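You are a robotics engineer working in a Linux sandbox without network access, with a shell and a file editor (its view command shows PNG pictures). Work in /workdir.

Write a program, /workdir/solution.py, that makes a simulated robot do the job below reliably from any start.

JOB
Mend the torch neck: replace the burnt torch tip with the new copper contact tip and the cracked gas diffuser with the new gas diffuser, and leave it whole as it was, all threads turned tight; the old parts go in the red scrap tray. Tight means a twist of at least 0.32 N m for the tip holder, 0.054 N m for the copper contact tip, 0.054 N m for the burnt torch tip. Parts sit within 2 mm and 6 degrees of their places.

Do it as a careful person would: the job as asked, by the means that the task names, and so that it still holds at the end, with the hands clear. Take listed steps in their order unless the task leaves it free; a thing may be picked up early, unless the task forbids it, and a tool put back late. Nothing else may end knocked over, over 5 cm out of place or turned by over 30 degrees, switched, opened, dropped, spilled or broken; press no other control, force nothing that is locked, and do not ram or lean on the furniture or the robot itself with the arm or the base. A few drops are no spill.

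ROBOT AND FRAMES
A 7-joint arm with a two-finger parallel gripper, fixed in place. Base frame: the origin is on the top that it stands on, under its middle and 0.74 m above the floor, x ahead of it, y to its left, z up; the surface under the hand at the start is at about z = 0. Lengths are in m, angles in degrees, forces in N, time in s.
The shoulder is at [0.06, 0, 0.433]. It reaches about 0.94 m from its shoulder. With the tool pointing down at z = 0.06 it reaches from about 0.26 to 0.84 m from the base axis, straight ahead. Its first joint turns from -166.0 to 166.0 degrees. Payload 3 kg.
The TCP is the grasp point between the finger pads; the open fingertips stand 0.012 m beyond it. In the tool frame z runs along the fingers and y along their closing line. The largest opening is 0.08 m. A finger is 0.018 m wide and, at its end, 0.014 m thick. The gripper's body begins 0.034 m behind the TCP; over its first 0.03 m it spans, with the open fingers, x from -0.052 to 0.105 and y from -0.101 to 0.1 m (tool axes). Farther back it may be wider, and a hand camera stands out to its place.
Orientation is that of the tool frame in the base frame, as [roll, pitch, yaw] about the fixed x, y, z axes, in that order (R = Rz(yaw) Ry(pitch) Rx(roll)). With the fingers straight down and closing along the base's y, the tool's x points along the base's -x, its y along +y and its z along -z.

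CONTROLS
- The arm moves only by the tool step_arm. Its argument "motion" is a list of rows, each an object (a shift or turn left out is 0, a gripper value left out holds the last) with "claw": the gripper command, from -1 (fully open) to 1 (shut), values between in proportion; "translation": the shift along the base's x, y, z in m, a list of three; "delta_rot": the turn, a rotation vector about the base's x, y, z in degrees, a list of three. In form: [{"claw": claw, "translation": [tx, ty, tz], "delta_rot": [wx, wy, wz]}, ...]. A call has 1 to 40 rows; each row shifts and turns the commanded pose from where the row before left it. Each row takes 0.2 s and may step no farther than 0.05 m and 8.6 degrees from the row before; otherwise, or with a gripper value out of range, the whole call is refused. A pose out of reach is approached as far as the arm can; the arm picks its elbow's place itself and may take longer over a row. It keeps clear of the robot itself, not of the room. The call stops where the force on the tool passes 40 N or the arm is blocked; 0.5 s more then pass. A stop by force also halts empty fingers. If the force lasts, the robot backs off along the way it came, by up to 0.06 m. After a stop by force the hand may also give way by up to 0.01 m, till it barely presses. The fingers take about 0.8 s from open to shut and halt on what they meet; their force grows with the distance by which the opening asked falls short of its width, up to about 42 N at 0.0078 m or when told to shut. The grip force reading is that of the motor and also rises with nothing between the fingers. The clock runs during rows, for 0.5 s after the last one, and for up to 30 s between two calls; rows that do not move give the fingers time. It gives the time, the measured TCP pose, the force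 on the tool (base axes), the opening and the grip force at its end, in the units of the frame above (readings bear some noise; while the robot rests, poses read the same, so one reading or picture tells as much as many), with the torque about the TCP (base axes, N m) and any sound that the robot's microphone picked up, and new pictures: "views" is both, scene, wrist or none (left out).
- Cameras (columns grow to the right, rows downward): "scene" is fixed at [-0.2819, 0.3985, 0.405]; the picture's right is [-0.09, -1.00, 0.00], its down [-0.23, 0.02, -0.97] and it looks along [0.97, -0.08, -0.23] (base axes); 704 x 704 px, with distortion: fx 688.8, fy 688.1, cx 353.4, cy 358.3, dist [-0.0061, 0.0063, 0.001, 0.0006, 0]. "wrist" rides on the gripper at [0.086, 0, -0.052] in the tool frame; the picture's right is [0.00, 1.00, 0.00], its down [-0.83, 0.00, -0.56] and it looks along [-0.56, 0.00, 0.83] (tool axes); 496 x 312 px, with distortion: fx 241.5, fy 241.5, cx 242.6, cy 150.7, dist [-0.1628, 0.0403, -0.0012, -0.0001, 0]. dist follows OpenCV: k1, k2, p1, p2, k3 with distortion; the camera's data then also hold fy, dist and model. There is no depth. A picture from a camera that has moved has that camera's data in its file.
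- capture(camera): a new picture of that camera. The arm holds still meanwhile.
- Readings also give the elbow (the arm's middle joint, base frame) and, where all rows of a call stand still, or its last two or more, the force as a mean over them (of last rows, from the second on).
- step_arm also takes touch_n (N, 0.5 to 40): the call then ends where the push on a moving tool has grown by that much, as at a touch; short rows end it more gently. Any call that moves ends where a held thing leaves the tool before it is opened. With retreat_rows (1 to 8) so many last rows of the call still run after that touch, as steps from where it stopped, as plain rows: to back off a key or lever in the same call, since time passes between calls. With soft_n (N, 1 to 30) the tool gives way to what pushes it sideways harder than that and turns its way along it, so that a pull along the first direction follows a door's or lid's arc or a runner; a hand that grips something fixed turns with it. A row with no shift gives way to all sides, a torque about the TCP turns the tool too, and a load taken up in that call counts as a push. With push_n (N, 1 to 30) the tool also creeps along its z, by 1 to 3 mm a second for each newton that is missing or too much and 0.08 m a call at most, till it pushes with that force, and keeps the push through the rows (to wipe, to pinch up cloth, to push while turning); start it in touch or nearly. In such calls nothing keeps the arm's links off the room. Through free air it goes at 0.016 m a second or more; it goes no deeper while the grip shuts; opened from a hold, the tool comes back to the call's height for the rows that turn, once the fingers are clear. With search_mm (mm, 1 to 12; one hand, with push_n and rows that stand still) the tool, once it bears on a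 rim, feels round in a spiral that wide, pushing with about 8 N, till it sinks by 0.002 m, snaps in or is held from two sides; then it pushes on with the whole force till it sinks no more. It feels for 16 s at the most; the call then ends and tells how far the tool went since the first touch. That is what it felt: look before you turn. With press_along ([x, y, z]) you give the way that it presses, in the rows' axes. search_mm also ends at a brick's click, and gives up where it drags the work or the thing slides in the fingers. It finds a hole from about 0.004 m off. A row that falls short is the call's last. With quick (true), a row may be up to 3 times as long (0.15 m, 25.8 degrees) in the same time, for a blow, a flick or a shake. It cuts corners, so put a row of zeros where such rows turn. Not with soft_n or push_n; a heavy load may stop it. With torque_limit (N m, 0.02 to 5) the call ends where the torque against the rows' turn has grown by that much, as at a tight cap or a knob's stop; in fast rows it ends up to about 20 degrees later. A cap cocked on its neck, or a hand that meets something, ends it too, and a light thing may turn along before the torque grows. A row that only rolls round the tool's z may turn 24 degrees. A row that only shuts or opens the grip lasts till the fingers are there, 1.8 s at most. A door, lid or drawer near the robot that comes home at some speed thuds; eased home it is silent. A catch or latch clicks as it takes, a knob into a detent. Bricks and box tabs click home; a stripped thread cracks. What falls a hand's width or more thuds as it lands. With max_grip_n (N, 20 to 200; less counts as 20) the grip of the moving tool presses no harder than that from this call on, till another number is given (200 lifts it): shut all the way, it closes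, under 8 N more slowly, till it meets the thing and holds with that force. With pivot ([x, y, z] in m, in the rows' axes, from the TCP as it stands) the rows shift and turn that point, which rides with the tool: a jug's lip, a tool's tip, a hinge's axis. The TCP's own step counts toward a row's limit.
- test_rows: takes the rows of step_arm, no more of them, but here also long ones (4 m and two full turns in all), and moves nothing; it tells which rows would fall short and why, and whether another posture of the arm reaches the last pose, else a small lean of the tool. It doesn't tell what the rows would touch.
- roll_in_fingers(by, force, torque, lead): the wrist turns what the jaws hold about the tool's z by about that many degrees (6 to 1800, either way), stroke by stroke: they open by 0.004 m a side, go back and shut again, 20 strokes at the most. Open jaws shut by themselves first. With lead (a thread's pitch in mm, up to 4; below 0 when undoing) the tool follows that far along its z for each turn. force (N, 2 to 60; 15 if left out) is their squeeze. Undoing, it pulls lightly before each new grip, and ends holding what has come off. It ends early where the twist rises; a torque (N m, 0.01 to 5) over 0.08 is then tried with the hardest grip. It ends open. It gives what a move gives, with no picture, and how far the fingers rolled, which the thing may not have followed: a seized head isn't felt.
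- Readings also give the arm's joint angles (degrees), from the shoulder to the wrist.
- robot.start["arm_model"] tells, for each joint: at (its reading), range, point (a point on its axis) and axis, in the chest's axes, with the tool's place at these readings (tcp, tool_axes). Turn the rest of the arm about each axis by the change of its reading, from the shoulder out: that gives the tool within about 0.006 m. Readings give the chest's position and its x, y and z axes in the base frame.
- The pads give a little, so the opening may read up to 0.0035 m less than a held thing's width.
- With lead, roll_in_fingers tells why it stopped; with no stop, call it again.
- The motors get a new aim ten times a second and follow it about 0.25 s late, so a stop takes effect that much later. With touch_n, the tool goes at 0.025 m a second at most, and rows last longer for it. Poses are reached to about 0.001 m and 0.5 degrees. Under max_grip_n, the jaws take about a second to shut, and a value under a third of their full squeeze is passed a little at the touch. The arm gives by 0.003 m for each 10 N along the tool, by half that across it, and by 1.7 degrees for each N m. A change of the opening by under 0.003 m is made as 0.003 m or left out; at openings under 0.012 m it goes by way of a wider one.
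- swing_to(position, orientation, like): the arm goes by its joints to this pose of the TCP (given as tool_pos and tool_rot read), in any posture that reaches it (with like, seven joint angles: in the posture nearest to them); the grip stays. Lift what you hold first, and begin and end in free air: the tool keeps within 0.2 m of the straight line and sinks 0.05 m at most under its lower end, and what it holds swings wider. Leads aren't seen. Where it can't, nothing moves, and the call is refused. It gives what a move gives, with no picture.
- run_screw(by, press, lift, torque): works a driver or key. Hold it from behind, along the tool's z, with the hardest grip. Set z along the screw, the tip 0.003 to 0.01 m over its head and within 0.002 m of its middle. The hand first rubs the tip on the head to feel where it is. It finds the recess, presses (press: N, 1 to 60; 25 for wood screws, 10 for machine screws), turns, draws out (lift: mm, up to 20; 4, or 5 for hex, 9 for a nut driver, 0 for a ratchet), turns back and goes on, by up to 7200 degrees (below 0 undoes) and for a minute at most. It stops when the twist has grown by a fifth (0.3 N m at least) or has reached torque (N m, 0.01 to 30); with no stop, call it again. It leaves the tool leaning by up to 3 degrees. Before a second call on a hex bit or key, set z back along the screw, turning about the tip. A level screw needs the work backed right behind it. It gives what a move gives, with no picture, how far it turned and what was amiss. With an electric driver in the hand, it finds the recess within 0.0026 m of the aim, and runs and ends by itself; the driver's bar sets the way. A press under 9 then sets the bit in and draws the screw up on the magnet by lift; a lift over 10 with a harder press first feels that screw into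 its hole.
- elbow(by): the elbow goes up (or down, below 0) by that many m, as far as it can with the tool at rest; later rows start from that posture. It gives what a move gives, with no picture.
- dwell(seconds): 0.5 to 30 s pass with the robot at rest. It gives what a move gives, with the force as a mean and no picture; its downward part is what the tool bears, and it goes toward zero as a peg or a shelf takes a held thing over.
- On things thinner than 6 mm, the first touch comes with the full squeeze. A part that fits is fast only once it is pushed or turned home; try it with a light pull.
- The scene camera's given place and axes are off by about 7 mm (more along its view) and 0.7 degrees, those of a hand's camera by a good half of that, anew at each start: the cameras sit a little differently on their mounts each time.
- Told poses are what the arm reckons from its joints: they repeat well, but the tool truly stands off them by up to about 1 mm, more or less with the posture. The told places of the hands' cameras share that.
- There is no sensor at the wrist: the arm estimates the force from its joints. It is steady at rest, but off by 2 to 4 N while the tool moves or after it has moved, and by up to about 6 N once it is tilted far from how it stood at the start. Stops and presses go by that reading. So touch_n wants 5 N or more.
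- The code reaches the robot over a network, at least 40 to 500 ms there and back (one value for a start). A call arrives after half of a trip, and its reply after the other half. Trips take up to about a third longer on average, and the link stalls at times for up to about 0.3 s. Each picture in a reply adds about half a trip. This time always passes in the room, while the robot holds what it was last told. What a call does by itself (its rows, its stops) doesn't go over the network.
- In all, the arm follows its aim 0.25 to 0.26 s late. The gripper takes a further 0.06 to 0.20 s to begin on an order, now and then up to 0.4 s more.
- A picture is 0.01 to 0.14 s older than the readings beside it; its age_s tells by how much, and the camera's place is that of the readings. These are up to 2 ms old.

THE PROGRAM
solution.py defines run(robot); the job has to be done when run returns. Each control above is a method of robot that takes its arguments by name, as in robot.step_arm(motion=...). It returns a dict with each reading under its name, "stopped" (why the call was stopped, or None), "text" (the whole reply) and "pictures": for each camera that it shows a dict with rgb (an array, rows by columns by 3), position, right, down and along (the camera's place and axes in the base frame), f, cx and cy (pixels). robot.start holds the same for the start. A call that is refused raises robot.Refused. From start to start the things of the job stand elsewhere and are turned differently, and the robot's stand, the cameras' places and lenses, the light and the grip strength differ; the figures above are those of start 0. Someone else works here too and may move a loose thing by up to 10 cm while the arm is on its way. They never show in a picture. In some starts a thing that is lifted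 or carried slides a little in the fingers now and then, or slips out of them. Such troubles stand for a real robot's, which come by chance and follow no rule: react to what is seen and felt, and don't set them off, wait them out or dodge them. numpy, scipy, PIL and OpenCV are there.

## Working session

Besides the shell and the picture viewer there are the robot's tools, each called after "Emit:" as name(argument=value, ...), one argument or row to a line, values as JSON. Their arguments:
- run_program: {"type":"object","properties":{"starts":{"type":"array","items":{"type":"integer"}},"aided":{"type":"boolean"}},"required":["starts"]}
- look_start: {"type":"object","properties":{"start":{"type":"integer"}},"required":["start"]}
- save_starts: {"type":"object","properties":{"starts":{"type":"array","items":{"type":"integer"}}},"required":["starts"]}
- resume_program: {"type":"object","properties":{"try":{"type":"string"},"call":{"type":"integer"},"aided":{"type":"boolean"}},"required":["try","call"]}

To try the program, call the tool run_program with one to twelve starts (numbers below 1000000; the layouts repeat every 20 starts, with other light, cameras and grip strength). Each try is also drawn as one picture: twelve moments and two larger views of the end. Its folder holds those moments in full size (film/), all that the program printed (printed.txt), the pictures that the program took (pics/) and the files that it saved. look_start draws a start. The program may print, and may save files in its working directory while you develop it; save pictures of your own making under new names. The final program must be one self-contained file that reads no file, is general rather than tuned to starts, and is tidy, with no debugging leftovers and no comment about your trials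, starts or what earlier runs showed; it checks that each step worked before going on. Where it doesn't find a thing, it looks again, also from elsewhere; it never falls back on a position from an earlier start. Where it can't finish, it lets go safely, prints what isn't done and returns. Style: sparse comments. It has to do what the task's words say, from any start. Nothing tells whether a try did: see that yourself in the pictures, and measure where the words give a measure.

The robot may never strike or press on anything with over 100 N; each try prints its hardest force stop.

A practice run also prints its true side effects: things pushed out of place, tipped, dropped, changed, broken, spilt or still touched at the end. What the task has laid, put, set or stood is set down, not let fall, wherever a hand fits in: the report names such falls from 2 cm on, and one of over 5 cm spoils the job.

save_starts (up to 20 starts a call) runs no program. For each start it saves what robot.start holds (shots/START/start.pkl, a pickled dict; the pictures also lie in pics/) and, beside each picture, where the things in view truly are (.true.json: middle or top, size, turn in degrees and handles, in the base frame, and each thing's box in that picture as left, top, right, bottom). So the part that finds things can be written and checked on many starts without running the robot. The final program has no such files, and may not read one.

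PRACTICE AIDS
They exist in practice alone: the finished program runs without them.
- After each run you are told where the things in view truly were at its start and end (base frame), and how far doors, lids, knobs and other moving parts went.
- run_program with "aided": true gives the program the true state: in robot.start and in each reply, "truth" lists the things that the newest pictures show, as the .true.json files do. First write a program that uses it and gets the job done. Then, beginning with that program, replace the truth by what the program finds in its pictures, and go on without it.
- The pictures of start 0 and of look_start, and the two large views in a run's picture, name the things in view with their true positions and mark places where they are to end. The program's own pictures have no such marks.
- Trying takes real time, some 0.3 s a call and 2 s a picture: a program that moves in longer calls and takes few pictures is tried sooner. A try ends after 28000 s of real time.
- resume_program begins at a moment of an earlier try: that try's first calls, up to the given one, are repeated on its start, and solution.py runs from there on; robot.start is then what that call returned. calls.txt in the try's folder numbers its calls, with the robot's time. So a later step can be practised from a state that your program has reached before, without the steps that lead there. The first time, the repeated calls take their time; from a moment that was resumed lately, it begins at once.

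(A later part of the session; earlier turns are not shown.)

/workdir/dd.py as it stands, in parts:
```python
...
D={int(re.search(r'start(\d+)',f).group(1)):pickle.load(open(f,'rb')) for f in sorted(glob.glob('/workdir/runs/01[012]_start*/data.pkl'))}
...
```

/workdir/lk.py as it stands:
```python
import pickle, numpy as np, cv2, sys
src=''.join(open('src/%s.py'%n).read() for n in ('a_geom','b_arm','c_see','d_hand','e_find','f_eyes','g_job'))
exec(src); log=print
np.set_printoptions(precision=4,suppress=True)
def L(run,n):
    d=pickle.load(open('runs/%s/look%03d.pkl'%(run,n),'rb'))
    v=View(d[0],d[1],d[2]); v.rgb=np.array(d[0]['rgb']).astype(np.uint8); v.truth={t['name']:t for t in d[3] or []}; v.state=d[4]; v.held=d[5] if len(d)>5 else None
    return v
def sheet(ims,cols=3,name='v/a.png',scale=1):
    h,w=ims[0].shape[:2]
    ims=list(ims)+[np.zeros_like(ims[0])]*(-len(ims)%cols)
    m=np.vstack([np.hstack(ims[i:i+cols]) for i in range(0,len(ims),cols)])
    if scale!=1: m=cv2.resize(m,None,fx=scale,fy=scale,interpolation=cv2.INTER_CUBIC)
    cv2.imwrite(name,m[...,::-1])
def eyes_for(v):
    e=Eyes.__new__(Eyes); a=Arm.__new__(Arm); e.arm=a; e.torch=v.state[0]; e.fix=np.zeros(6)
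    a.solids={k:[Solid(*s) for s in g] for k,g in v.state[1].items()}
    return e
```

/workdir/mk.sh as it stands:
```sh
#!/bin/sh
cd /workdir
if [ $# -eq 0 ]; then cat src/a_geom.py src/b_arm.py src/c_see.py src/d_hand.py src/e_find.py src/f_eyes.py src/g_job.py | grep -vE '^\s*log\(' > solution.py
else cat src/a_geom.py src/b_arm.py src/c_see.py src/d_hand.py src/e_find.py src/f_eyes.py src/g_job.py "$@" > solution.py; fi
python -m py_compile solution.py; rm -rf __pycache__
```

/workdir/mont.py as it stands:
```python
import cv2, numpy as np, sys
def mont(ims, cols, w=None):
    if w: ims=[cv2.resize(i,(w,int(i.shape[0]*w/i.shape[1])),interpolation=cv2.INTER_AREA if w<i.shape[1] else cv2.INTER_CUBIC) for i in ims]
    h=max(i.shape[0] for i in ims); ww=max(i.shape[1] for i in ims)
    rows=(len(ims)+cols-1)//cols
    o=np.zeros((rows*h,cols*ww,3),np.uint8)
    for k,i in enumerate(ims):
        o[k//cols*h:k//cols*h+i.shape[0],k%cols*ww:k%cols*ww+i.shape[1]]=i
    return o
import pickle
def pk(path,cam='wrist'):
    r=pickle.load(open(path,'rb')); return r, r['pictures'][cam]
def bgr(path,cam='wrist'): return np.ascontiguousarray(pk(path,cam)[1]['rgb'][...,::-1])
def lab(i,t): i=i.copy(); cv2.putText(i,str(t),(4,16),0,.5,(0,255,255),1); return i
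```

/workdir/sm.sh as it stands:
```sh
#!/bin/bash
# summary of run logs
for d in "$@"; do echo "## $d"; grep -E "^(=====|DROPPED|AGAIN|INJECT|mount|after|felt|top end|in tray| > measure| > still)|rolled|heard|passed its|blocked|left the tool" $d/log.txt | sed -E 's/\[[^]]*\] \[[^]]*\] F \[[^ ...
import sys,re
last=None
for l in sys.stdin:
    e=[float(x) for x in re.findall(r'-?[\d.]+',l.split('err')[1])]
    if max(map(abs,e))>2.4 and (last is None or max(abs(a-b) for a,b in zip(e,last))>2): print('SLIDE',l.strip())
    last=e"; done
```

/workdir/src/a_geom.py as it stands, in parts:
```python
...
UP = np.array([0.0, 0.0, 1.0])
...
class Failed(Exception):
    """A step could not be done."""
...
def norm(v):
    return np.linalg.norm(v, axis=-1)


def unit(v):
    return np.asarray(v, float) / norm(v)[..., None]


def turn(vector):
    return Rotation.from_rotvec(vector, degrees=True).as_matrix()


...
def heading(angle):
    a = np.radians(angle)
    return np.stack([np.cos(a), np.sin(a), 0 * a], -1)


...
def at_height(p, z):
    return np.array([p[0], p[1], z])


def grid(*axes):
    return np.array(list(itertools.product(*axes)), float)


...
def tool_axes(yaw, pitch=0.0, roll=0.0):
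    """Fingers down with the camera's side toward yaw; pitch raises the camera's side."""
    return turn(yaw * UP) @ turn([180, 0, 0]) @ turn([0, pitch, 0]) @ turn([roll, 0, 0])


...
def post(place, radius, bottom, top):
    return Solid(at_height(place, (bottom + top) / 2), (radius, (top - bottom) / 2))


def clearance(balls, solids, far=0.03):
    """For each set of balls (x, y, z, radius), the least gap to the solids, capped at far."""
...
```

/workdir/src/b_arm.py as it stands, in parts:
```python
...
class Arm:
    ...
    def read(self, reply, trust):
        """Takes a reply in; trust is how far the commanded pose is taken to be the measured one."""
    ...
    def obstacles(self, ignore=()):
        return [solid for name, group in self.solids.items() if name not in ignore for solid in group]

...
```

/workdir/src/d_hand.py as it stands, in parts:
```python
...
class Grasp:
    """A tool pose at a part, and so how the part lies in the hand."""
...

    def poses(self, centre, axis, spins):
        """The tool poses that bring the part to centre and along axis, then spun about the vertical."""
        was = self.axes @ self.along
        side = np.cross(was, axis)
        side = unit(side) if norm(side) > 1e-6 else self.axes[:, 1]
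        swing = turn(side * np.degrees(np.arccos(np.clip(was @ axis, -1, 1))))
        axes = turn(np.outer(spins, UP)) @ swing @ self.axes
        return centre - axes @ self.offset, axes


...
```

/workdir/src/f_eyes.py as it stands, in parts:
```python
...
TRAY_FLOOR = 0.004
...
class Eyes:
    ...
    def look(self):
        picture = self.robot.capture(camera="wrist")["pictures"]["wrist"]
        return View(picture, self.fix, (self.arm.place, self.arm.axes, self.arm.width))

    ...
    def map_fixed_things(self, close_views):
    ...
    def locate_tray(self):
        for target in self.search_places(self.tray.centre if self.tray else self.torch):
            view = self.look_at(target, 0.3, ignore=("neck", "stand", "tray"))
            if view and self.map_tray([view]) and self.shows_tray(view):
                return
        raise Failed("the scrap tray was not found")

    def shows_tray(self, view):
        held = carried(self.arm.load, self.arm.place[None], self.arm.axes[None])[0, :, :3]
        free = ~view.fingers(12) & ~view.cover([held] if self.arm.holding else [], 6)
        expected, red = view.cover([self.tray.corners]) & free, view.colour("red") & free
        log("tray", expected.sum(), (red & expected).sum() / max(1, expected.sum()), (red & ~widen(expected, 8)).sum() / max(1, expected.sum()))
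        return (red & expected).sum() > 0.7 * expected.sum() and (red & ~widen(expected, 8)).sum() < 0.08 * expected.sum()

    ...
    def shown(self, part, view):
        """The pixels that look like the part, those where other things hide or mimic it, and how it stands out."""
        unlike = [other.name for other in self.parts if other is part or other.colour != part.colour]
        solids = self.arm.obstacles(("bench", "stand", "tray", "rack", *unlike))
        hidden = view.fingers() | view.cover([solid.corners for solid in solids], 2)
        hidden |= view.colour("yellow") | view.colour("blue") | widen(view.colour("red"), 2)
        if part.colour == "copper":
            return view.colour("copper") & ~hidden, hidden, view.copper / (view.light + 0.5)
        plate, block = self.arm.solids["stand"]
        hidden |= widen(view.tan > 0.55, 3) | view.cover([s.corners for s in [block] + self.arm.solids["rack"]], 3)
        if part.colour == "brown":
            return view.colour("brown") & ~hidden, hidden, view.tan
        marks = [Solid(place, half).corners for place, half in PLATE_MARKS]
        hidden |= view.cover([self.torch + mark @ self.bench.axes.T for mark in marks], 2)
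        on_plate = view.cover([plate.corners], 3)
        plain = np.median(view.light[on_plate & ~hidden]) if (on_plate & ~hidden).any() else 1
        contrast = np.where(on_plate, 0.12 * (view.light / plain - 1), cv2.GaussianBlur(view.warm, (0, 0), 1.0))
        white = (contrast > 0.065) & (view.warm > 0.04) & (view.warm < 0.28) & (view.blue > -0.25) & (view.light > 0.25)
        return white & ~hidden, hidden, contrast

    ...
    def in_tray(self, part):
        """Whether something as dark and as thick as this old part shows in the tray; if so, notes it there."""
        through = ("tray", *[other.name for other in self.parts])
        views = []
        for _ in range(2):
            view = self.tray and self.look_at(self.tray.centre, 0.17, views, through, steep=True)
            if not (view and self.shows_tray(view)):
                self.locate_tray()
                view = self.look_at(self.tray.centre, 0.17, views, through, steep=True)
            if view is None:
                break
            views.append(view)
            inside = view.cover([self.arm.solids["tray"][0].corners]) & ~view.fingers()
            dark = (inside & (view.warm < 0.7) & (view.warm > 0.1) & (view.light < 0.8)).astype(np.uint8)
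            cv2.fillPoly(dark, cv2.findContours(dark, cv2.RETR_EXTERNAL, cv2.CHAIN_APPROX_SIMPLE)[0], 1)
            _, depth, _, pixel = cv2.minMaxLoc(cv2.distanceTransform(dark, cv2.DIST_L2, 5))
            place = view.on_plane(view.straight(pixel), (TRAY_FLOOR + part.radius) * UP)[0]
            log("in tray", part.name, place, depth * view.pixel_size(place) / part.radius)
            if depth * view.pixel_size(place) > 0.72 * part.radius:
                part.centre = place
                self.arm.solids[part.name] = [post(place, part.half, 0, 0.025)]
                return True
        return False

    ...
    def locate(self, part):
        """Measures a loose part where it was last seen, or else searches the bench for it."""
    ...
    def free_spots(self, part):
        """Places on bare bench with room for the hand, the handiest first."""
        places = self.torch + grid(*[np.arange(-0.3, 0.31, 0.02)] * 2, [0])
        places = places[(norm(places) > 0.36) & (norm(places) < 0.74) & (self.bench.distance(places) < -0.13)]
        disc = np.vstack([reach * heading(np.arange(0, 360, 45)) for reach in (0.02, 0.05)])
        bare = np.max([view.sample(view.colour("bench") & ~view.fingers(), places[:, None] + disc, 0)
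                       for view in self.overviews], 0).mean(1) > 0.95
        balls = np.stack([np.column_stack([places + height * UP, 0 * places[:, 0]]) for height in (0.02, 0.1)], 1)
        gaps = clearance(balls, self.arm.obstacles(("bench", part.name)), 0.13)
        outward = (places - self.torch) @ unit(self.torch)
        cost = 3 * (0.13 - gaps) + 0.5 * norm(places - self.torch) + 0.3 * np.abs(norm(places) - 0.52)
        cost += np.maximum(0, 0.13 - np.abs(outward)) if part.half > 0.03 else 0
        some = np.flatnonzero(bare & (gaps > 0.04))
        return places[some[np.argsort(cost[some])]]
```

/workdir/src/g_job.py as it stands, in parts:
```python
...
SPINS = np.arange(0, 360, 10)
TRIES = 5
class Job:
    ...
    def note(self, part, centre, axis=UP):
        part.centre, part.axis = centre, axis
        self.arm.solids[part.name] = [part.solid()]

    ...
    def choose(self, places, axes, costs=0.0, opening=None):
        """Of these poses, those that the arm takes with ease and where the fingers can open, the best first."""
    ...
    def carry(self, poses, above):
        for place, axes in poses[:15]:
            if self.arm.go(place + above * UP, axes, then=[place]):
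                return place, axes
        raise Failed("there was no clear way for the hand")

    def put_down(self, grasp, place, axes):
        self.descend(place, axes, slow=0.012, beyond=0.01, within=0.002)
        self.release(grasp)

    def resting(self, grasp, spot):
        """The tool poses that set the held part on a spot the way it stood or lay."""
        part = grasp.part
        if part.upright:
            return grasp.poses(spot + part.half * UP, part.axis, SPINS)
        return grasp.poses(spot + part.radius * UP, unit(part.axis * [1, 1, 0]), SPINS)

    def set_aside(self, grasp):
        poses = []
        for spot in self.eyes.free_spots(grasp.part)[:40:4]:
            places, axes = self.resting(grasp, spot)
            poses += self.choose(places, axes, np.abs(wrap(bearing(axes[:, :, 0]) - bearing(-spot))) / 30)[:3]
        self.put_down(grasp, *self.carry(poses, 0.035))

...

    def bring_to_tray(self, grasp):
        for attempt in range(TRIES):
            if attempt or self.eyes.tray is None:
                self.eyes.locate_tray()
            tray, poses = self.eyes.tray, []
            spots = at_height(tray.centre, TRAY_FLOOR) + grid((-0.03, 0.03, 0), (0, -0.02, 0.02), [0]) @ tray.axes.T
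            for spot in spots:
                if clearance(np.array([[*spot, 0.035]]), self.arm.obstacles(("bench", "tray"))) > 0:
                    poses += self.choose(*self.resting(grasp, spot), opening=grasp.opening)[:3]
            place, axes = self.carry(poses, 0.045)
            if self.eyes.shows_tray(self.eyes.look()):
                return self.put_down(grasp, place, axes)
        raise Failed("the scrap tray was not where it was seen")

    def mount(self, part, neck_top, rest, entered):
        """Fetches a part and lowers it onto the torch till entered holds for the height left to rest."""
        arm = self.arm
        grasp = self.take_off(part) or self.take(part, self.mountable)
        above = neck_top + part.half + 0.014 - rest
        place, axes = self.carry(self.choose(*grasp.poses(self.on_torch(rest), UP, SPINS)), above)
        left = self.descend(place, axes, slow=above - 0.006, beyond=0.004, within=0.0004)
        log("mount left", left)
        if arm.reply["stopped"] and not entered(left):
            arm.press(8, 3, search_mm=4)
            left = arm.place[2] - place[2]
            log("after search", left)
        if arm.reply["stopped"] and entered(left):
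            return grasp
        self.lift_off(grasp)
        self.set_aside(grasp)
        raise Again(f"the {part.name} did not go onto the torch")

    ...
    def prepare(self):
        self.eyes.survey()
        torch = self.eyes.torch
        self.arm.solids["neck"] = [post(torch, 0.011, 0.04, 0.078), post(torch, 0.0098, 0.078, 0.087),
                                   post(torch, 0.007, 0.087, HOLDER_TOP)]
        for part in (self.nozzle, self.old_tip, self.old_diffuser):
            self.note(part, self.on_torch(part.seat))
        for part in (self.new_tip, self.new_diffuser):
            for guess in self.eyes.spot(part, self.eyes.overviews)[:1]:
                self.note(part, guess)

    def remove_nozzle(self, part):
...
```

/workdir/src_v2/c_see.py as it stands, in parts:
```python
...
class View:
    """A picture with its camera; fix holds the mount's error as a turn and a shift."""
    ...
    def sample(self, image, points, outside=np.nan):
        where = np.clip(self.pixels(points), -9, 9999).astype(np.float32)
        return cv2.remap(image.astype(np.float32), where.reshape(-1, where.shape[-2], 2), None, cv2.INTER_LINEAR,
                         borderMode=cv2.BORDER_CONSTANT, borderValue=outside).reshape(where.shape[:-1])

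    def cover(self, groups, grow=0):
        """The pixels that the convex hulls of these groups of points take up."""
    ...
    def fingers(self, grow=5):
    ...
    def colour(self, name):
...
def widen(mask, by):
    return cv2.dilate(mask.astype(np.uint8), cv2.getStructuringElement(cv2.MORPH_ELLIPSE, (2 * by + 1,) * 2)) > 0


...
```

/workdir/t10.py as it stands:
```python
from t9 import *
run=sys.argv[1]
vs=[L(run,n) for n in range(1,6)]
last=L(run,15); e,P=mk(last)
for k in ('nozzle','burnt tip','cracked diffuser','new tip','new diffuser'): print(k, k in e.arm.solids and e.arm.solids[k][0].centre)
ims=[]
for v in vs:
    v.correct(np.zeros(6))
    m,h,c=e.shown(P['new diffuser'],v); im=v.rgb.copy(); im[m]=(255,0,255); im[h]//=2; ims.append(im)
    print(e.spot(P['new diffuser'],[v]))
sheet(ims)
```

View /workdir/v/a.png

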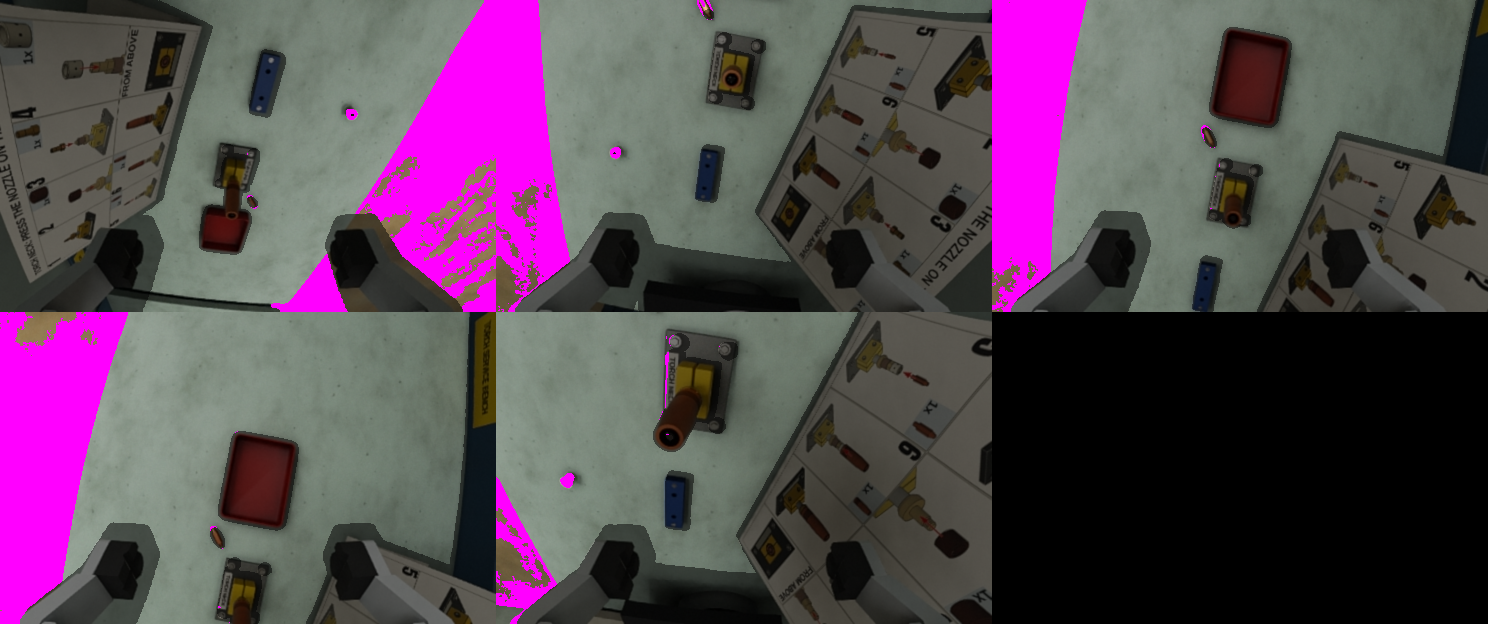

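```bash
cd /workdir && python - <<'EOF'
p='src/f_eyes.py'; s=open(p).read()
s=s.replace('''        hidden |= view.cover([self.torch + mark @ self.bench.axes.T for mark in marks], 2)
''','''        hidden |= view.cover([self.torch + mark @ self.bench.axes.T for mark in marks], 2)
        hidden |= widen(view.colour("copper"), 4)
''')
s=s.replace('''        disc = np.vstack([reach * heading(np.arange(0, 360, 45)) for reach in (0.02, 0.05)])
        bare = np.max([view.sample(view.colour("bench") & ~view.fingers(), places[:, None] + disc, 0)
                       for view in self.overviews], 0).mean(1) > 0.95
''','''        disc = np.vstack([reach * heading(np.arange(0, 360, 15)) for reach in np.arange(0.005, 0.06, 0.01)])
        maps = [cv2.medianBlur((view.colour("bench") & ~view.fingers()).astype(np.uint8), 5) for view in self.overviews]
        bare = np.max([view.sample(image, places[:, None] + disc, 0).mean(1)
                       for view, image in zip(self.overviews, maps)], 0) > 0.99
''')
open(p,'w').write(s)

p='src/d_hand.py'; s=open(p).read()
s=s.replace('''    def poses(self, centre, axis, spins):
        """The tool poses that bring the part to centre and along axis, then spun about the vertical."""''','''    def poses(self, centre, axis, spins, lean=0.0):
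        """The tool poses that bring the part to centre and along axis, then spun and leant away from the base."""''')
s=s.replace('''        axes = turn(np.outer(spins, UP)) @ swing @ self.axes
''','''        axes = turn(lean * unit(np.cross(centre, UP))) @ turn(np.outer(spins, UP)) @ swing @ self.axes
''')
open(p,'w').write(s)

p='src/g_job.py'; s=open(p).read()
a=s.index("    def resting("); b=s.index("    def set_aside(")
s=s[:a]+'''    def resting(self, grasp, spot, lean=0.0):
        """The tool poses that set the held part on a spot the way it stood or lay."""
        part = grasp.part
        if part.upright:
            return grasp.poses(spot + part.half * UP, part.axis, SPINS, lean)
        return grasp.poses(spot + part.radius * UP, unit(part.axis * [1, 1, 0]), SPINS, lean)

'''+s[b:]
a=s.index("    def bring_to_tray("); b=s.index("    def mount(")
s=s[:a]+'''    def tray_poses(self, grasp):
        tray, others = self.eyes.tray, self.arm.obstacles(("bench", "tray"))
        spots = grid((-0.025, 0.025, 0, -0.045, 0.045), (0, -0.025, 0.025), [0]) @ tray.axes.T
        spots = [spot for spot in at_height(tray.centre, TRAY_FLOOR) + spots
                 if clearance(np.array([[*spot, grasp.part.radius + 0.012]]), others) > 0]
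        poses = []
        for lean, spot in itertools.product((0, 12, 24), spots):
            poses += self.choose(*self.resting(grasp, spot, lean), opening=grasp.opening)[:2]
            if len(poses) > 14:
                break
        return poses

    def bring_to_tray(self, grasp):
        for attempt in range(TRIES):
            if attempt or self.eyes.tray is None:
                self.eyes.locate_tray()
            place, axes = self.carry(self.tray_poses(grasp), 0.045)
            if self.eyes.shows_tray(self.eyes.look()):
                return self.put_down(grasp, place, axes)
        raise Failed("the scrap tray was not where it was seen")

'''+s[b:]
s=s.replace('''            for guess in self.eyes.spot(part, self.eyes.overviews)[:1]:
                self.note(part, guess)
''','''            guesses = self.eyes.spot(part, self.eyes.overviews)
            if guesses:
                self.note(part, guesses[0])
            else:
                self.eyes.locate(part)
''')
open(p,'w').write(s)
EOF
python t10.py 019_start13; python - <<'EOF'
import numpy as np
from scipy.spatial.transform import Rotation as R
c=np.array([0.8,0,0]); v=np.cross(c,[0,0,1]); v/=np.linalg.norm(v)
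print(R.from_rotvec(20*v,degrees=True).apply([0,0,-1]))
EOF
sed -n 1,40p t6.py; sed -n 1,30p dz.py; cat dd.py
```

```text
nozzle [0.4402 0.2796 0.0388]
burnt tip False
cracked diffuser [0.5993 0.0993 0.0965]
new tip [0.6946 0.1608 0.0123]
new diffuser [0.6932 0.167  0.01  ]
[array([0.4214, 0.2983, 0.01  ])]
[array([0.4134, 0.3085, 0.01  ])]
[]
[]
[array([0.4125, 0.3111, 0.01  ]), array([0.6103, 0.1407, 0.01  ])]
[ 0.34202014  0.         -0.93969262]
exec(open('t5.py').read().split('for s in sorted(D):')[0])
def setup(s):
    out,T,st=D[s]; N=at_height(T['copper torch nozzle']['centre'],0); yaw=T['copper torch nozzle']['yaw']; A=turn(yaw*UP)
    r=R0(); r.start=st; a=Arm(r)
    vs=[V(s,n) for n in out if n[0] in 'sc']
    a.solids['stand']=find_stand(vs,N)
    a.solids['leaflet']=[find_leaflet(vs[:3],N)]; a.solids['tray']=[find_box(vs[:3],'red',(.075,.055,.015),N)]; a.solids['rack']=[find_box(vs[:3],'blue',(.053,.015,.008),N)]
    a.solids['neck']=[post(N,.011,.04,.108)]
    t=T['copper contact tip']; p=Part('tip','copper',TIP_SHAPE,.119,.007); p.centre=np.array(t['centre']); p.centre[2]-=.0004
    p.axis=heading(t['yaw']+(0 if s in (1,15) else 180))
    if s==15: p.axis=p.axis*np.cos(.44)-UP*np.sin(.44)
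    return a,p,N,A
if __name__=='__main__':
  for s in (1,3,4,18):
    a,p,N,A=setup(s); print('start',s,'local',(p.centre-N)@A*1000,wrap(bearing(p.axis)-bearing(A[:,0])))
    for yo in (0,90,180,270):
        o=[]
        for pitch in (-30,-15,0,15,30,45):
            X=tool_axes(bearing(p.axis)+yo,pitch); P=p.centre-X@[-pitch/7000,0,.009]; j,room=a.model.posture(P[None],X[None])
            w=.011 if yo%180==0 else .038
            g=[clearance(b,a.obstacles(('bench',)))[0]*1000 for b in (carried(finger_balls(w+.005),P[None],X[None]),carried(HAND,P[None],X[None]),a.model.link_balls(j))]
            o.append('%4.0f f%3.0f h%3.0f l%3.0f'%(room[0],*g))
        print(yo,' |'.join(o))
for f in ('a_geom','b_arm','c_see'): exec(open(f'src/{f}.py').read())
from dd import *
np.set_printoptions(precision=2,suppress=True,linewidth=200)
FIX=pickle.load(open('fix.pkl','rb'))
def V(s,n,fix=True):
    pic,p,R,w,_=D[s][0][n]; v=View(pic,FIX[s][0] if fix else np.zeros(6),hand=(p,R,w)); v.bgr=im(s,n); return v
def TR(s,n,name):
    for t in D[s][0][n][4]:
        if t['name']==name: return t
def crop(img,c,h=40,z=4):
    M=np.array([[z,0,(h-c[0]+.5)*z-.5],[0,z,(h-c[1]+.5)*z-.5]],np.float32); return cv2.warpAffine(img,M,(2*h*z,2*h*z),flags=cv2.INTER_CUBIC),M
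def dots(img,M,uv,col):
    for p in uv@M[:,:2].T+M[:,2]: cv2.circle(img,(int(round(p[0])),int(round(p[1]))),0,col,-1)
def unflat(v,flat): return v.pixels(v.on_plane(flat,v.place+v.axes[:,2],v.axes[:,2]))
import glob,pickle,re,cv2,numpy as np
from mont import *
D={int(re.search(r'start(\d+)',f).group(1)):pickle.load(open(f,'rb')) for f in sorted(glob.glob('/workdir/runs/01[012]_start*/data.pkl'))}
def im(s,n): return np.ascontiguousarray(D[s][0][n][0]['rgb'][...,::-1])
```

```bash
cd /workdir && cat > t11.py <<'EOF'
from lk import *
from dd import D
FIX=pickle.load(open('fix.pkl','rb'))
log=lambda *a:None
import lk; lk.log=log
class R0: pass
def V(s,n):
    pic,p,R,w,_=D[s][0][n]; return View(pic,FIX[s][0],hand=(p,R,w))
def setup(s):
    out,T,st=D[s]; r=R0(); r.start=st; j=Job(r); e=j.eyes
    e.torch=at_height(T['copper torch nozzle']['centre'],0)
    e.overviews=[V(s,n) for n in out if n[0]=='s']
    e.map_fixed_things([V(s,n) for n in out if n[0]=='c'])
    e.survey=lambda:None; e.locate=lambda p:print('  locate',p.name)
    j.prepare(); return j,T
if __name__=='__main__':
  for s in sorted(D):
    j,T=setup(s); e=j.eyes; o=[]
    for p,n in ((j.new_tip,'copper contact tip'),(j.new_diffuser,'new gas diffuser')):
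        o.append(None if p.centre is None else int(1000*norm((p.centre-T[n]['centre'])[:2])))
    fs=e.free_spots(j.nozzle)
    d=[int(1000*norm(fs[:40,:2]-np.array(T[n]['centre'])[:2]).min()) for n in ('copper contact tip','new gas diffuser')]
    cnt=[]
    for p in (j.old_tip,j.old_diffuser):
        g=Grasp(p,p.centre+p.hold*UP,tool_axes(0),2*p.radius+.014); j.arm.solids.pop(p.name); ps=j.tray_poses(g); cnt.append((len(ps),int(np.degrees(np.arccos(-ps[0][1][2,2]))) if ps else None))
        if ps: j.arm.solids[p.name]=[post(ps[0][0],p.half,0,.025)]
    print(s,o,len(fs),d,cnt,'tray r %.2f'%norm(e.tray.centre))
EOF
python t11.py
```

```text
0 [4, 0] 150 [164, 211] [(16, 0), (16, 0)] tray r 0.77
1 [2, 52] 170 [157, 103] [(16, 0), (8, 0)] tray r 0.40/workdir/t11.py:25: RuntimeWarning: invalid value encountered in arccos
  g=Grasp(p,p.centre+p.hold*UP,tool_axes(0),2*p.radius+.014); j.arm.solids.pop(p.name); ps=j.tray_poses(g); cnt.append((len(ps),int(np.degrees(np.arccos(-ps[0][1][2,2]))) if ps else None))
Traceback (most recent call last):
  File "/workdir/t11.py", line 25, in <module>
    g=Grasp(p,p.centre+p.hold*UP,tool_axes(0),2*p.radius+.014); j.arm.solids.pop(p.name); ps=j.tray_poses(g); cnt.append((len(ps),int(np.degrees(np.arccos(-ps[0][1][2,2]))) if ps else None))
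                                                                                                                                  ~~~^^^^^^^^^^^^^^^^^^^^^^^^^^^^^^^^^^^^^^^
ValueError: cannot convert float NaN to integer
```

```bash
cd /workdir && sed -i 's/np.arccos(-ps\[0\]\[1\]\[2,2\])/np.arccos(min(1,-ps[0][1][2,2]))/' t11.py && python t11.py
```

```text
0 [4, 0] 150 [164, 211] [(16, 0), (16, 0)] tray r 0.77
1 [2, 52] 170 [157, 103] [(16, 0), (8, 0)] tray r 0.40
2 [4, 1] 145 [105, 232] [(16, 0), (12, 0)] tray r 0.40
3 [2, 1] 137 [395, 186] [(16, 0), (6, 0)] tray r 0.35
4 [0, 0] 123 [380, 183] [(16, 0), (8, 0)] tray r 0.37
5 [1, 1] 164 [287, 149] [(16, 0), (8, 0)] tray r 0.35
6 [3, 1] 149 [257, 235] [(16, 0), (3, 23)] tray r 0.83
7 [4, 2] 181 [128, 296] [(16, 0), (10, 0)] tray r 0.42
8 [9, 1] 99 [141, 146] [(16, 0), (16, 0)] tray r 0.76
9 [5, 2] 135 [274, 138] [(16, 0), (12, 0)] tray r 0.40
10 [11, 1] 133 [93, 221] [(16, 0), (8, 0)] tray r 0.39
11 [7, 1] 157 [97, 102] [(16, 0), (8, 0)] tray r 0.34
12 [3, 1] 147 [281, 169] [(16, 0), (8, 0)] tray r 0.35
13 [72, 1] 129 [171, 81] [(16, 0), (6, 12)] tray r 0.82
14 [3, 2] 179 [238, 207] [(16, 0), (8, 0)] tray r 0.34
15 [2, 1] 175 [111, 269] [(16, 0), (11, 0)] tray r 0.80
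16 [6, 2] 152 [252, 289] [(10, 12), (0, None)] tray r 0.83
17 [1, 2] 127 [174, 96] [(16, 0), (12, 0)] tray r 0.43
18 [2, 0] 161 [137, 100] [(16, 0), (6, 12)] tray r 0.82
19 [2, 0] 197 [230, 306] [(8, 0), (0, None)] tray r 0.29
```

```bash
cd /workdir && python - <<'EOF'
p='src/f_eyes.py'; s=open(p).read()
s=s.replace('''                part.centre = place
                self.arm.solids[part.name] = [post(place, part.half, 0, 0.025)]
                return True
''','''                if part.name not in self.arm.solids or norm((part.centre - place)[:2]) > 0.02:
                    part.centre = place
                    self.arm.solids[part.name] = [post(place, part.half, 0, 0.025)]
                return True
''')
open(p,'w').write(s)
p='src/g_job.py'; s=open(p).read()
s=s.replace("itertools.product((0, 12, 24), spots)","itertools.product((0, 12, -12, 24, -24, 36), spots)")
s=s.replace("grid((-0.025, 0.025, 0, -0.045, 0.045), (0, -0.025, 0.025), [0])","grid((-0.025, 0.025, 0, -0.045, 0.045), (0, -0.015, 0.015, -0.03, 0.03), [0])")
open(p,'w').write(s)
s=open('t11.py').read()
s=s.replace("if ps: j.arm.solids[p.name]=[post(ps[0][0],p.half,0,.025)]","if ps: j.note(p,ps[0][0]+ps[0][1]@g.offset); cnt.append(np.round(1000*(p.centre-e.tray.centre)@e.tray.axes)[:2])")
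s=s.replace("for s in sorted(D):","for s in (0,3,6,11,13,14,15,16,18,19):")
open('t11.py','w').write(s)
EOF
time python t11.py
```

```text
0 [4, 0] 150 [164, 211] [(16, 0), array([-25.,  -0.]), (16, 0), array([-25., -30.])] tray r 0.77
3 [2, 1] 137 [395, 186] [(16, 0), array([-25.,  -0.]), (16, 0), array([-25., -30.])] tray r 0.35
6 [3, 1] 149 [257, 235] [(16, 0), array([-25.,  -0.]), (8, 0), array([-25., -30.])] tray r 0.83
11 [7, 1] 157 [97, 102] [(16, 0), array([-25.,   0.]), (16, 0), array([-25.,  30.])] tray r 0.34
13 [72, 1] 129 [171, 81] [(16, 0), array([-25.,   0.]), (16, 0), array([-25., -30.])] tray r 0.82
14 [3, 2] 179 [238, 207] [(16, 0), array([-25.,   0.]), (16, 0), array([-25.,  30.])] tray r 0.34
15 [2, 1] 175 [111, 269] [(16, 0), array([-25.,  -0.]), (16, 0), array([-25., -30.])] tray r 0.80
16 [6, 2] 152 [252, 289] [(16, 0), array([-45.,  15.]), (2, 12), array([-25., -15.])] tray r 0.83
18 [2, 0] 161 [137, 100] [(16, 0), array([-25.,   0.]), (16, 0), array([-25., -30.])] tray r 0.82
19 [2, 0] 197 [230, 306] [(16, 0), array([25., -0.]), (13, 0), array([25., 30.])] tray r 0.29
real	0m43.689s
user	0m44.595s
sys	0m2.825s
```

```bash
cd /workdir && python - <<'EOF'
p='src/g_job.py'; s=open(p).read()
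a=s.index("    def tray_poses("); b=s.index("    def bring_to_tray(")
s=s[:a]+'''    def tray_poses(self, grasp):
        """Tool poses that set the held part down in the tray, away from its walls and from what lies in it."""
        tray = self.eyes.tray
        local = grid((-0.025, 0.025, 0, -0.045, 0.045), (-0.02, 0.02, 0, -0.03, 0.03), [0])
        spots = at_height(tray.centre, TRAY_FLOOR) + local @ tray.axes.T
        balls = np.column_stack([spots, np.full(len(spots), grasp.part.radius)])
        gaps = clearance(balls[:, None], self.arm.obstacles(("bench", "tray")))
        order = np.argsort(norm(np.abs(local) - [0.025, 0.02, 0]) - 2 * gaps)
        poses = []
        for lean, spot in itertools.product((0, 12, -12, 24, -24, 36), spots[order[gaps[order] > 0.012]]):
            poses += self.choose(*self.resting(grasp, spot, lean), opening=grasp.opening)[:2]
            if len(poses) > 14:
                break
        return poses

'''+s[b:]
open(p,'w').write(s)
EOF
python t11.py; ./mk.sh src/dbg.py
```

```text
0 [4, 0] 150 [164, 211] [(16, 0), array([-25., -20.]), (16, 0), array([25., 20.])] tray r 0.77
3 [2, 1] 137 [395, 186] [(16, 0), array([-25., -20.]), (16, 0), array([25., 20.])] tray r 0.35
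6 [3, 1] 149 [257, 235] [(16, 0), array([-25., -20.]), (14, 0), array([-25.,  30.])] tray r 0.83
11 [7, 1] 157 [97, 102] [(16, 0), array([-25., -20.]), (16, 0), array([25., 20.])] tray r 0.34
13 [72, 1] 129 [171, 81] [(16, 0), array([-25., -20.]), (16, 0), array([-25.,  30.])] tray r 0.82
14 [3, 2] 179 [238, 207] [(16, 0), array([-25., -20.]), (16, 0), array([25., 20.])] tray r 0.34
15 [2, 1] 175 [111, 269] [(16, 0), array([-25., -20.]), (16, 0), array([25., 20.])] tray r 0.80
16 [6, 2] 152 [252, 289] [(16, 12), array([-25., -20.]), (4, 11), array([-25.,  20.])] tray r 0.83
18 [2, 0] 161 [137, 100] [(16, 0), array([-25., -20.]), (16, 0), array([-25.,  30.])] tray r 0.82
19 [2, 0] 197 [230, 306] [(16, 0), array([25., 20.]), (16, 0), array([45., -0.])] tray r 0.29
```

Emit:
run_program(
  starts=[13,16,18,19,6,8],
  aided=true,
)

```text
start 13: the program ran to its end; ended at 684 s after 233 calls; force stops 0; side effects: none; picture: runs/020_start13/film.png
truly, at the start (base frame, m): new gas diffuser middle [0.419, 0.299, 0.01], turned 44.0 degrees; copper contact tip middle [0.694, 0.163, 0.006], turned -143.0 degrees; copper torch nozzle middle [0.6, 0.1, 0.101], turned 180.0 degrees; burnt torch tip middle [0.6, 0.1, 0.119], turned 180.0 degrees; scrap top [0.81, 0.11, 0.004], turned 180.0 degrees; torch leaflet middle [0.514, -0.134, 0.133], turned 170.0 degrees
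truly, at the end (base frame, m): copper contact tip middle [0.6, 0.1, 0.119], turned 109.0 degrees; copper torch nozzle middle [0.601, 0.1, 0.101], turned -99.0 degrees; burnt torch tip middle [0.787, 0.087, 0.023], turned -99.0 degrees; cracked gas diffuser middle [0.787, 0.138, 0.014], turned 149.0 degrees; scrap top [0.81, 0.11, 0.004], turned -180.0 degrees; torch leaflet middle [0.514, -0.134, 0.133], turned 170.0 degrees; red scrap tray middle [0.81, 0.11, 0.015], turned -180.0 degrees
Trying again: the new diffuser did not go onto the torch.
The torch neck is mended.

start 16: the program ran to its end; ended at 295 s after 85 calls; force stops 0; side effects: none; picture: runs/020_start16/film.png
truly, at the start (base frame, m): copper contact tip middle [0.249, 0.279, 0.006], turned -1.0 degrees; copper torch nozzle middle [0.2, 0.6, 0.101], turned -90.0 degrees; scrap top [0.19, 0.81, 0.004], turned -90.0 degrees
truly, at the end (base frame, m): neck insulator middle [0.2, 0.6, 0.07], turned -90.0 degrees; new gas diffuser middle [0.319, 0.344, 0.01], turned -94.0 degrees; tip holder middle [0.2, 0.6, 0.093], turned -90.0 degrees; copper contact tip middle [0.249, 0.279, 0.006], turned -1.0 degrees; copper torch nozzle middle [0.019, 0.52, 0.039], turned 0.0 degrees; burnt torch tip middle [0.19, 0.766, 0.023], turned -91.0 degrees; cracked gas diffuser middle [0.02, 0.659, 0.01], turned 122.0 degrees; scrap top [0.19, 0.81, 0.004], turned -90.0 degrees; red scrap tray middle [0.19, 0.81, 0.015], turned -90.0 degrees; torch leaflet middle [0.376, 0.705, 0.133], turned -95.0 degrees
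Stopping: there was no clear way for the hand.
Not done: put the cracked diffuser in the scrap tray; make sure that the tip holder is tight; put the new diffuser on; screw the new tip in; press the nozzle back on.

start 18: the program ran to its end; ended at 963 s after 307 calls; force stops 0; side effects: none; picture: runs/020_start18/film.png
truly, at the start (base frame, m): new gas diffuser middle [0.512, 0.219, 0.01], turned -11.0 degrees; copper contact tip middle [0.606, 0.127, 0.014], turned 171.0 degrees; copper torch nozzle middle [0.6, 0.1, 0.101], turned 180.0 degrees; scrap top [0.81, 0.11, 0.004], turned 180.0 degrees; torch leaflet middle [0.619, -0.171, 0.133], turned -176.0 degrees
truly, at the end (base frame, m): copper contact tip middle [0.6, 0.1, 0.119], turned 101.0 degrees; copper torch nozzle middle [0.601, 0.1, 0.101], turned -79.0 degrees; burnt torch tip middle [0.787, 0.089, 0.023], turned -129.0 degrees; cracked gas diffuser middle [0.786, 0.139, 0.014], turned 150.0 degrees; scrap top [0.81, 0.11, 0.004], turned -180.0 degrees; torch leaflet middle [0.619, -0.171, 0.133], turned -176.0 degrees; red scrap tray middle [0.81, 0.11, 0.015], turned -180.0 degrees
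The torch neck is mended.

start 19: the program ran to its end; ended at 425 s after 145 calls; force stops 0; side effects: none; picture: runs/020_start19/film.png
truly, at the start (base frame, m): new gas diffuser middle [0.65, 0.196, 0.01], turned -126.0 degrees; copper contact tip middle [0.599, 0.12, 0.006], turned -46.0 degrees; copper torch nozzle middle [0.5, 0.05, 0.101], turned 0.0 degrees; burnt torch tip middle [0.5, 0.05, 0.119], turned 0.0 degrees; scrap top [0.29, 0.04, 0.004], turned 0.0 degrees; red scrap tray middle [0.29, 0.04, 0.015], turned 0.0 degrees
truly, at the end (base frame, m): neck insulator middle [0.5, 0.05, 0.07], turned 0.0 degrees; new gas diffuser middle [0.5, 0.05, 0.097], turned -126.0 degrees; tip holder middle [0.5, 0.05, 0.093], turned 0.0 degrees; copper contact tip middle [0.519, -0.129, 0.006], turned 74.0 degrees; copper torch nozzle middle [0.379, -0.15, 0.039], turned 50.0 degrees; burnt torch tip middle [0.314, 0.008, 0.023], turned -57.0 degrees; cracked gas diffuser middle [0.333, 0.039, 0.014], turned 111.0 degrees; scrap top [0.29, 0.04, 0.004], turned 0.0 degrees; red scrap tray middle [0.29, 0.04, 0.015], turned 0.0 degrees
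Stopping: there was no clear way for the hand.
Not done: screw the new tip in; press the nozzle back on.

start 6: the program ran to its end; ended at 46 s after 20 calls; force stops 0; side effects: none; picture: runs/020_start6/film.png
truly, at the start (base frame, m): new gas diffuser middle [0.516, 0.095, 0.01], turned 15.0 degrees; copper contact tip middle [0.651, 0.225, 0.006], turned -120.0 degrees; copper torch nozzle middle [0.566, 0.283, 0.101], turned -135.0 degrees; scrap top [0.707, 0.438, 0.004], turned -135.0 degrees
truly, at the end (base frame, m): new gas diffuser middle [0.516, 0.095, 0.01], turned 15.0 degrees; copper contact tip middle [0.651, 0.225, 0.006], turned -120.0 degrees; copper torch nozzle middle [0.566, 0.283, 0.101], turned -135.0 degrees; burnt torch tip middle [0.566, 0.283, 0.119], turned -135.0 degrees; scrap top [0.707, 0.438, 0.004], turned -135.0 degrees; red scrap tray middle [0.707, 0.438, 0.015], turned -135.0 degrees; torch leaflet middle [0.696, 0.021, 0.133], turned -143.0 degrees
Stopping: the torch's place could not be measured.
Not done: take the nozzle off; put the burnt tip in the scrap tray; put the cracked diffuser in the scrap tray; make sure that the tip holder is tight; put the new diffuser on; screw the new tip in; press the nozzle back on.

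start 8: the program ran to its end; ended at 634 s after 213 calls; force stops 0; side effects: none; picture: runs/020_start8/film.png
truly, at the start (base frame, m): new gas diffuser middle [0.366, 0.268, 0.01], turned 31.0 degrees; copper contact tip middle [0.418, 0.557, 0.006], turned -20.0 degrees; copper torch nozzle middle [0.424, 0.353, 0.101], turned -135.0 degrees; scrap top [0.566, 0.509, 0.004], turned -135.0 degrees
truly, at the end (base frame, m): copper contact tip middle [0.424, 0.353, 0.119], turned 120.0 degrees; copper torch nozzle middle [0.425, 0.354, 0.101], turned -45.0 degrees; burnt torch tip middle [0.563, 0.477, 0.023], turned -55.0 degrees; cracked gas diffuser middle [0.569, 0.54, 0.014], turned -145.0 degrees; scrap top [0.566, 0.509, 0.004], turned -135.0 degrees; torch leaflet middle [0.528, 0.167, 0.133], turned -146.0 degrees; red scrap tray middle [0.566, 0.509, 0.015], turned -135.0 degrees
The torch neck is mended.
```

```bash
cd /workdir && ./sm.sh runs/020_start13 runs/020_start18 | cut -c1-1300 | grep -vE "^ (scrap|remove|tighten)"; echo; grep -n -B14 -A6 "AGAIN" runs/020_start13/log.txt | cut -c1-190; echo; grep -v TRUE runs/020_start6/log.txt | cut -c1-150
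```

```text
## runs/020_start13
| remove_nozzle| .44 zle>take_off>lift_off>move t 64.6 w 0.0268 heard: pop
 fit_diffuser|@new diffuser True [0.4188 0.2978 0.0097] [0. 0. 1.] |@[ 0.0003 -0.0004 0. ] |mount left 0.0138|after search 0.0134|AGAIN the new diffuser did not go onto the torch|@new diffuser True [0.48 0.2591 0.0095] [0. 0. 1.] |@[ 0.0001 -0.0005 0. ] |mount left 0.0203|after search 0.0002|felt 0.108 0.0011
 fit_tip|@new tip True [0.6931 0.1619 0.0057] [0.7978 0.6029 0. ] |@[ 0.0005 -0.0001 0. ] |mount left -0.0001|after search -0.0001|top end 0.0007| .192 fit_tip>tighten>roll t 533.6 w 0.0193 900.0 | .193 fit_tip>tighten>roll t 586.4 w 0.0193 525.0 TWIST| .194 fit_tip>tighten>roll t 598.9 w 0.0195 2.0 TWIST|felt 0.138 0.0012
 fit_nozzle|@nozzle True [0.659 0.2977 0.0391] [0. 0. 1.] |@[ 0.0001 -0.0001 0. ] |mount left 0.0072| .221 fit_nozzle>press t 662.9 w 0.0267 heard: snap|felt 0.14 0.0009|
SLIDE TRUE DIF [0.418, 0.299, 0.027] yaw 43.0 tilt 1 inhand err [-1.8  0.8 12.9]
## runs/020_start18
| remove_nozzle| .40 e_nozzle>take_off>lift_off t 61.0 w 0.0267 heard: pop
 fit_diffuser|@new diffuser True [0.5117 0.2187 0.0095] [0. 0. 1.] |@[-0.0005 -0.0002 0. ] |mount left 0.0003|felt 0.108 0.0005
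 fit_tip|@new tip True [0.6055 0.1263 0.0137] [-0.9842 0.177 0. ] end False |@new tip True [0.6055 0.1264 0.0137] [-0.9845 0.1754 0. ] end False |@new tip True [0.6221 0.126 0.0137] [-0.9568 0.2906 0. ] end False |@new tip True [0.6341 0.1219 0.0137] [-0.944 0.3301 0. ] end False |@[ 0.0011 -0.0004 0. ] |@new tip True [0.6246 0.1297 0.0137] [-0.9657 0.2595 0. ] end False |@[-0.0006 0.0011 0. ] |@new tip True [0.5355 0.2784 0.0057] [-0.267 0.9637 0. ] |@[-0.0004 -0.0003 0. ] |mount left -0.001|after search -0.001|top end -0.0004| .259 fit_tip>tighten>roll t 808.5 w 0.0191 900.0 | .260 fit_tip>tighten>roll t 854.3 w 0.0191 536.0 TWIST| .261 fit_tip>tighten>roll t 866.0 w 0.0191 2.0 TWIST|felt 0.138 0.0007
 fit_nozzle|@nozzle True [0.4028 0.315 0.039 ] [0. 0. 1.] |@[-0.0001 -0.0005 0. ] |mount left 0.0127| .296 fit_nozzle>press t 941.3 w 0.0264 heard: snap|felt 0.14 0.0003|

178-  .122 fit_diffuser>mount>press t 332.8 [0.599, 0.0985, 0.1139] [-180, 1, -105] F [0.6, 0.1, 0.8] w 0.0192 the tool went since the first touch: [-0.0005, -0.0007, -0.0001] stopped in row
179-     TRUE DIF [0.599, 0.1, 0.097] yaw 33.0 tilt 1 inhand err [-1.2  0.5 12.9]
180-after search 0.0134
181-  .123 it_diffuser>mount>lift_off t 334.6 [0.5987, 0.0983, 0.1258] [-180, 1, -105] F [-0.2, -0.9, 0.2] w 0.0192
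182-     TRUE DIF [0.599, 0.1, 0.109] yaw 33.0 tilt 1 inhand err [-1.5  0.3 12.8]
183-  .124 ffuser>mount>lift_off>move t 335.7 [0.598, 0.0981, 0.1353] [-180, 1, -105] F [0.4, -0.9, 0.1] w 0.0192
184-     TRUE DIF [0.599, 0.099, 0.118] yaw 33.0 tilt 1 inhand err [-0.9 -0.6 13.3]
185-  .125 r>mount>set_aside>carry>go t 341.9 [0.4794, 0.2592, 0.049] [-180, 0, -155] F [-0.3, -0.7, 1.3] w 0.0192
186-     TRUE DIF [0.481, 0.26, 0.032] yaw -17.0 tilt 1 inhand err [-1.8  0.  13. ]
187-  .126 set_aside>put_down>descend t 343.9 [0.4795, 0.2595, 0.0269] [-180, 0, -155] F [0.9, 0.2, 1.3] w 0.0192 stopped in row 5: TOUCH
188-     TRUE DIF [0.481, 0.26, 0.01] yaw -18.0 tilt 1 inhand err [-1.6 -0.1 12.9]
189-  .127 own>release>let_go>open_to t 345.2 [0.4795, 0.2595, 0.0268] [-180, 0, -155] F [1.1, 0.1, 0.9] w 0.0352
190-     TRUE DIF [0.481, 0.26, 0.01] yaw -18.0 tilt 0
191-  .128 t_down>release>let_go>move t 346.6 [0.479, 0.259, 0.0585] [-180, 0, -155] F [0.0, 0.0, -0.4] w 0.0352
192:AGAIN the new diffuser did not go onto the torch
193-  .129 clear_hand t 349.1 [0.4799, 0.2595, 0.0994] [-180, 0, -155] F [-0.4, -0.4, 0.2] w 0.0352
194-  .130 >mount>take>locate>open_to t 350.5 [0.4798, 0.2594, 0.0991] [180, 0, -155] F [-0.5, -0.6, 0.2] w 0.0702
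195-  .131 >locate>measure>look_at>go t 352.7 [0.5105, 0.2703, 0.0596] [180, -15, -160] F [0.0, 0.0, 0.4] w 0.0702
196-  look 23 [20, 44, 9, 115, -7, 37, 14]
197-  .133 >locate>measure>look_at>go t 355.1 [0.4904, 0.2625, 0.0569] [180, 15, -160] F [0.7, -0.4, 0.4] w 0.0702
198-  look 24 [39, 42, -9, 136, -13, -13, 26]

  .0 n>_jinit>__init__>__init__ t 0.0 [0.2486, 0.4834, 0.4013] [180, 0, -180] F [0.0, 0.0, 0.0] w 0.08
  .1 epare>survey>find_torch>go t 3.1 [0.3177, 0.167, 0.3801] [180, 0, -152] F [-1.3, 0.9, 1.6] w 0.08
  look 1 [52, -44, -20, 164, -15, 59, 18]
  .3 ey>find_torch>look_down>go t 10.3 [0.5393, 0.2637, 0.3594] [-180, -12, 29] F [-1.5, 2.0, 0.2] w 0.08
  .4 ey>find_torch>look_down>go t 12.1 [0.5393, 0.2635, 0.3593] [-180, -12, 29] F [-0.5, 1.8, 0.4] w 0.08 out of reach, approached as far as the arm c
  look 2 [120, -5, -92, 133, -8, 35, -174]
  .6 repare>survey>look_down>go t 15.0 [0.6186, 0.3132, 0.3594] [180, -30, 29] F [-1.2, 1.4, 0.1] w 0.08
  .7 repare>survey>look_down>go t 16.6 [0.6185, 0.3132, 0.3603] [180, -30, 29] F [-1.4, 1.3, 0.6] w 0.08 out of reach, approached as far as the arm ca
  look 3 [160, -18, -132, 124, -38, 16, -152]
  .9 repare>survey>calibrate>go t 20.4 [0.5886, 0.2397, 0.2501] [-180, 0, 27] F [-0.5, 0.0, 1.2] w 0.08
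  .10 repare>survey>calibrate>go t 21.9 [0.5887, 0.2397, 0.2499] [-180, 0, 27] F [0.3, 0.2, 0.2] w 0.08 out of reach, approached as far as the arm can
  look 4 [159, -29, -134, 119, -30, 44, -162]
  .12 repare>survey>calibrate>go t 32.3 [0.5143, 0.2562, 0.336] [-180, 0, 117] F [-1.1, -0.3, 0.4] w 0.08
  .13 repare>survey>calibrate>go t 33.9 [0.5135, 0.2559, 0.2397] [-180, 0, 117] F [-1.8, 0.4, 1.5] w 0.08
  .14 repare>survey>calibrate>go t 36.1 [0.5132, 0.2569, 0.2403] [-180, 0, 116] F [-1.4, 0.9, 0.6] w 0.08
  look 5 [79, 20, -48, 132, 25, 37, 75]
  .16 repare>survey>calibrate>go t 39.0 [0.5666, 0.2838, 0.1686] [-180, 0, 117] F [-1.5, -0.3, 0.2] w 0.08
  .17 repare>survey>calibrate>go t 40.6 [0.5665, 0.2834, 0.1693] [180, 0, 117] F [-0.8, 0.4, 0.5] w 0.08 out of reach, approached as far as the arm ca
  look 6 [51, 32, -21, 120, 21, 32, 78]
  .19 ule>>run>finish>clear_hand t 44.0 [0.5668, 0.284, 0.2093] [180, 0, 117] F [-0.7, 0.6, 0.1] w 0.08
  .20 n_code><module>>run>finish t 45.5 [0.5667, 0.2843, 0.2397] [180, 0, 117] F [1.1, 1.8, -0.1] w 0.08
```

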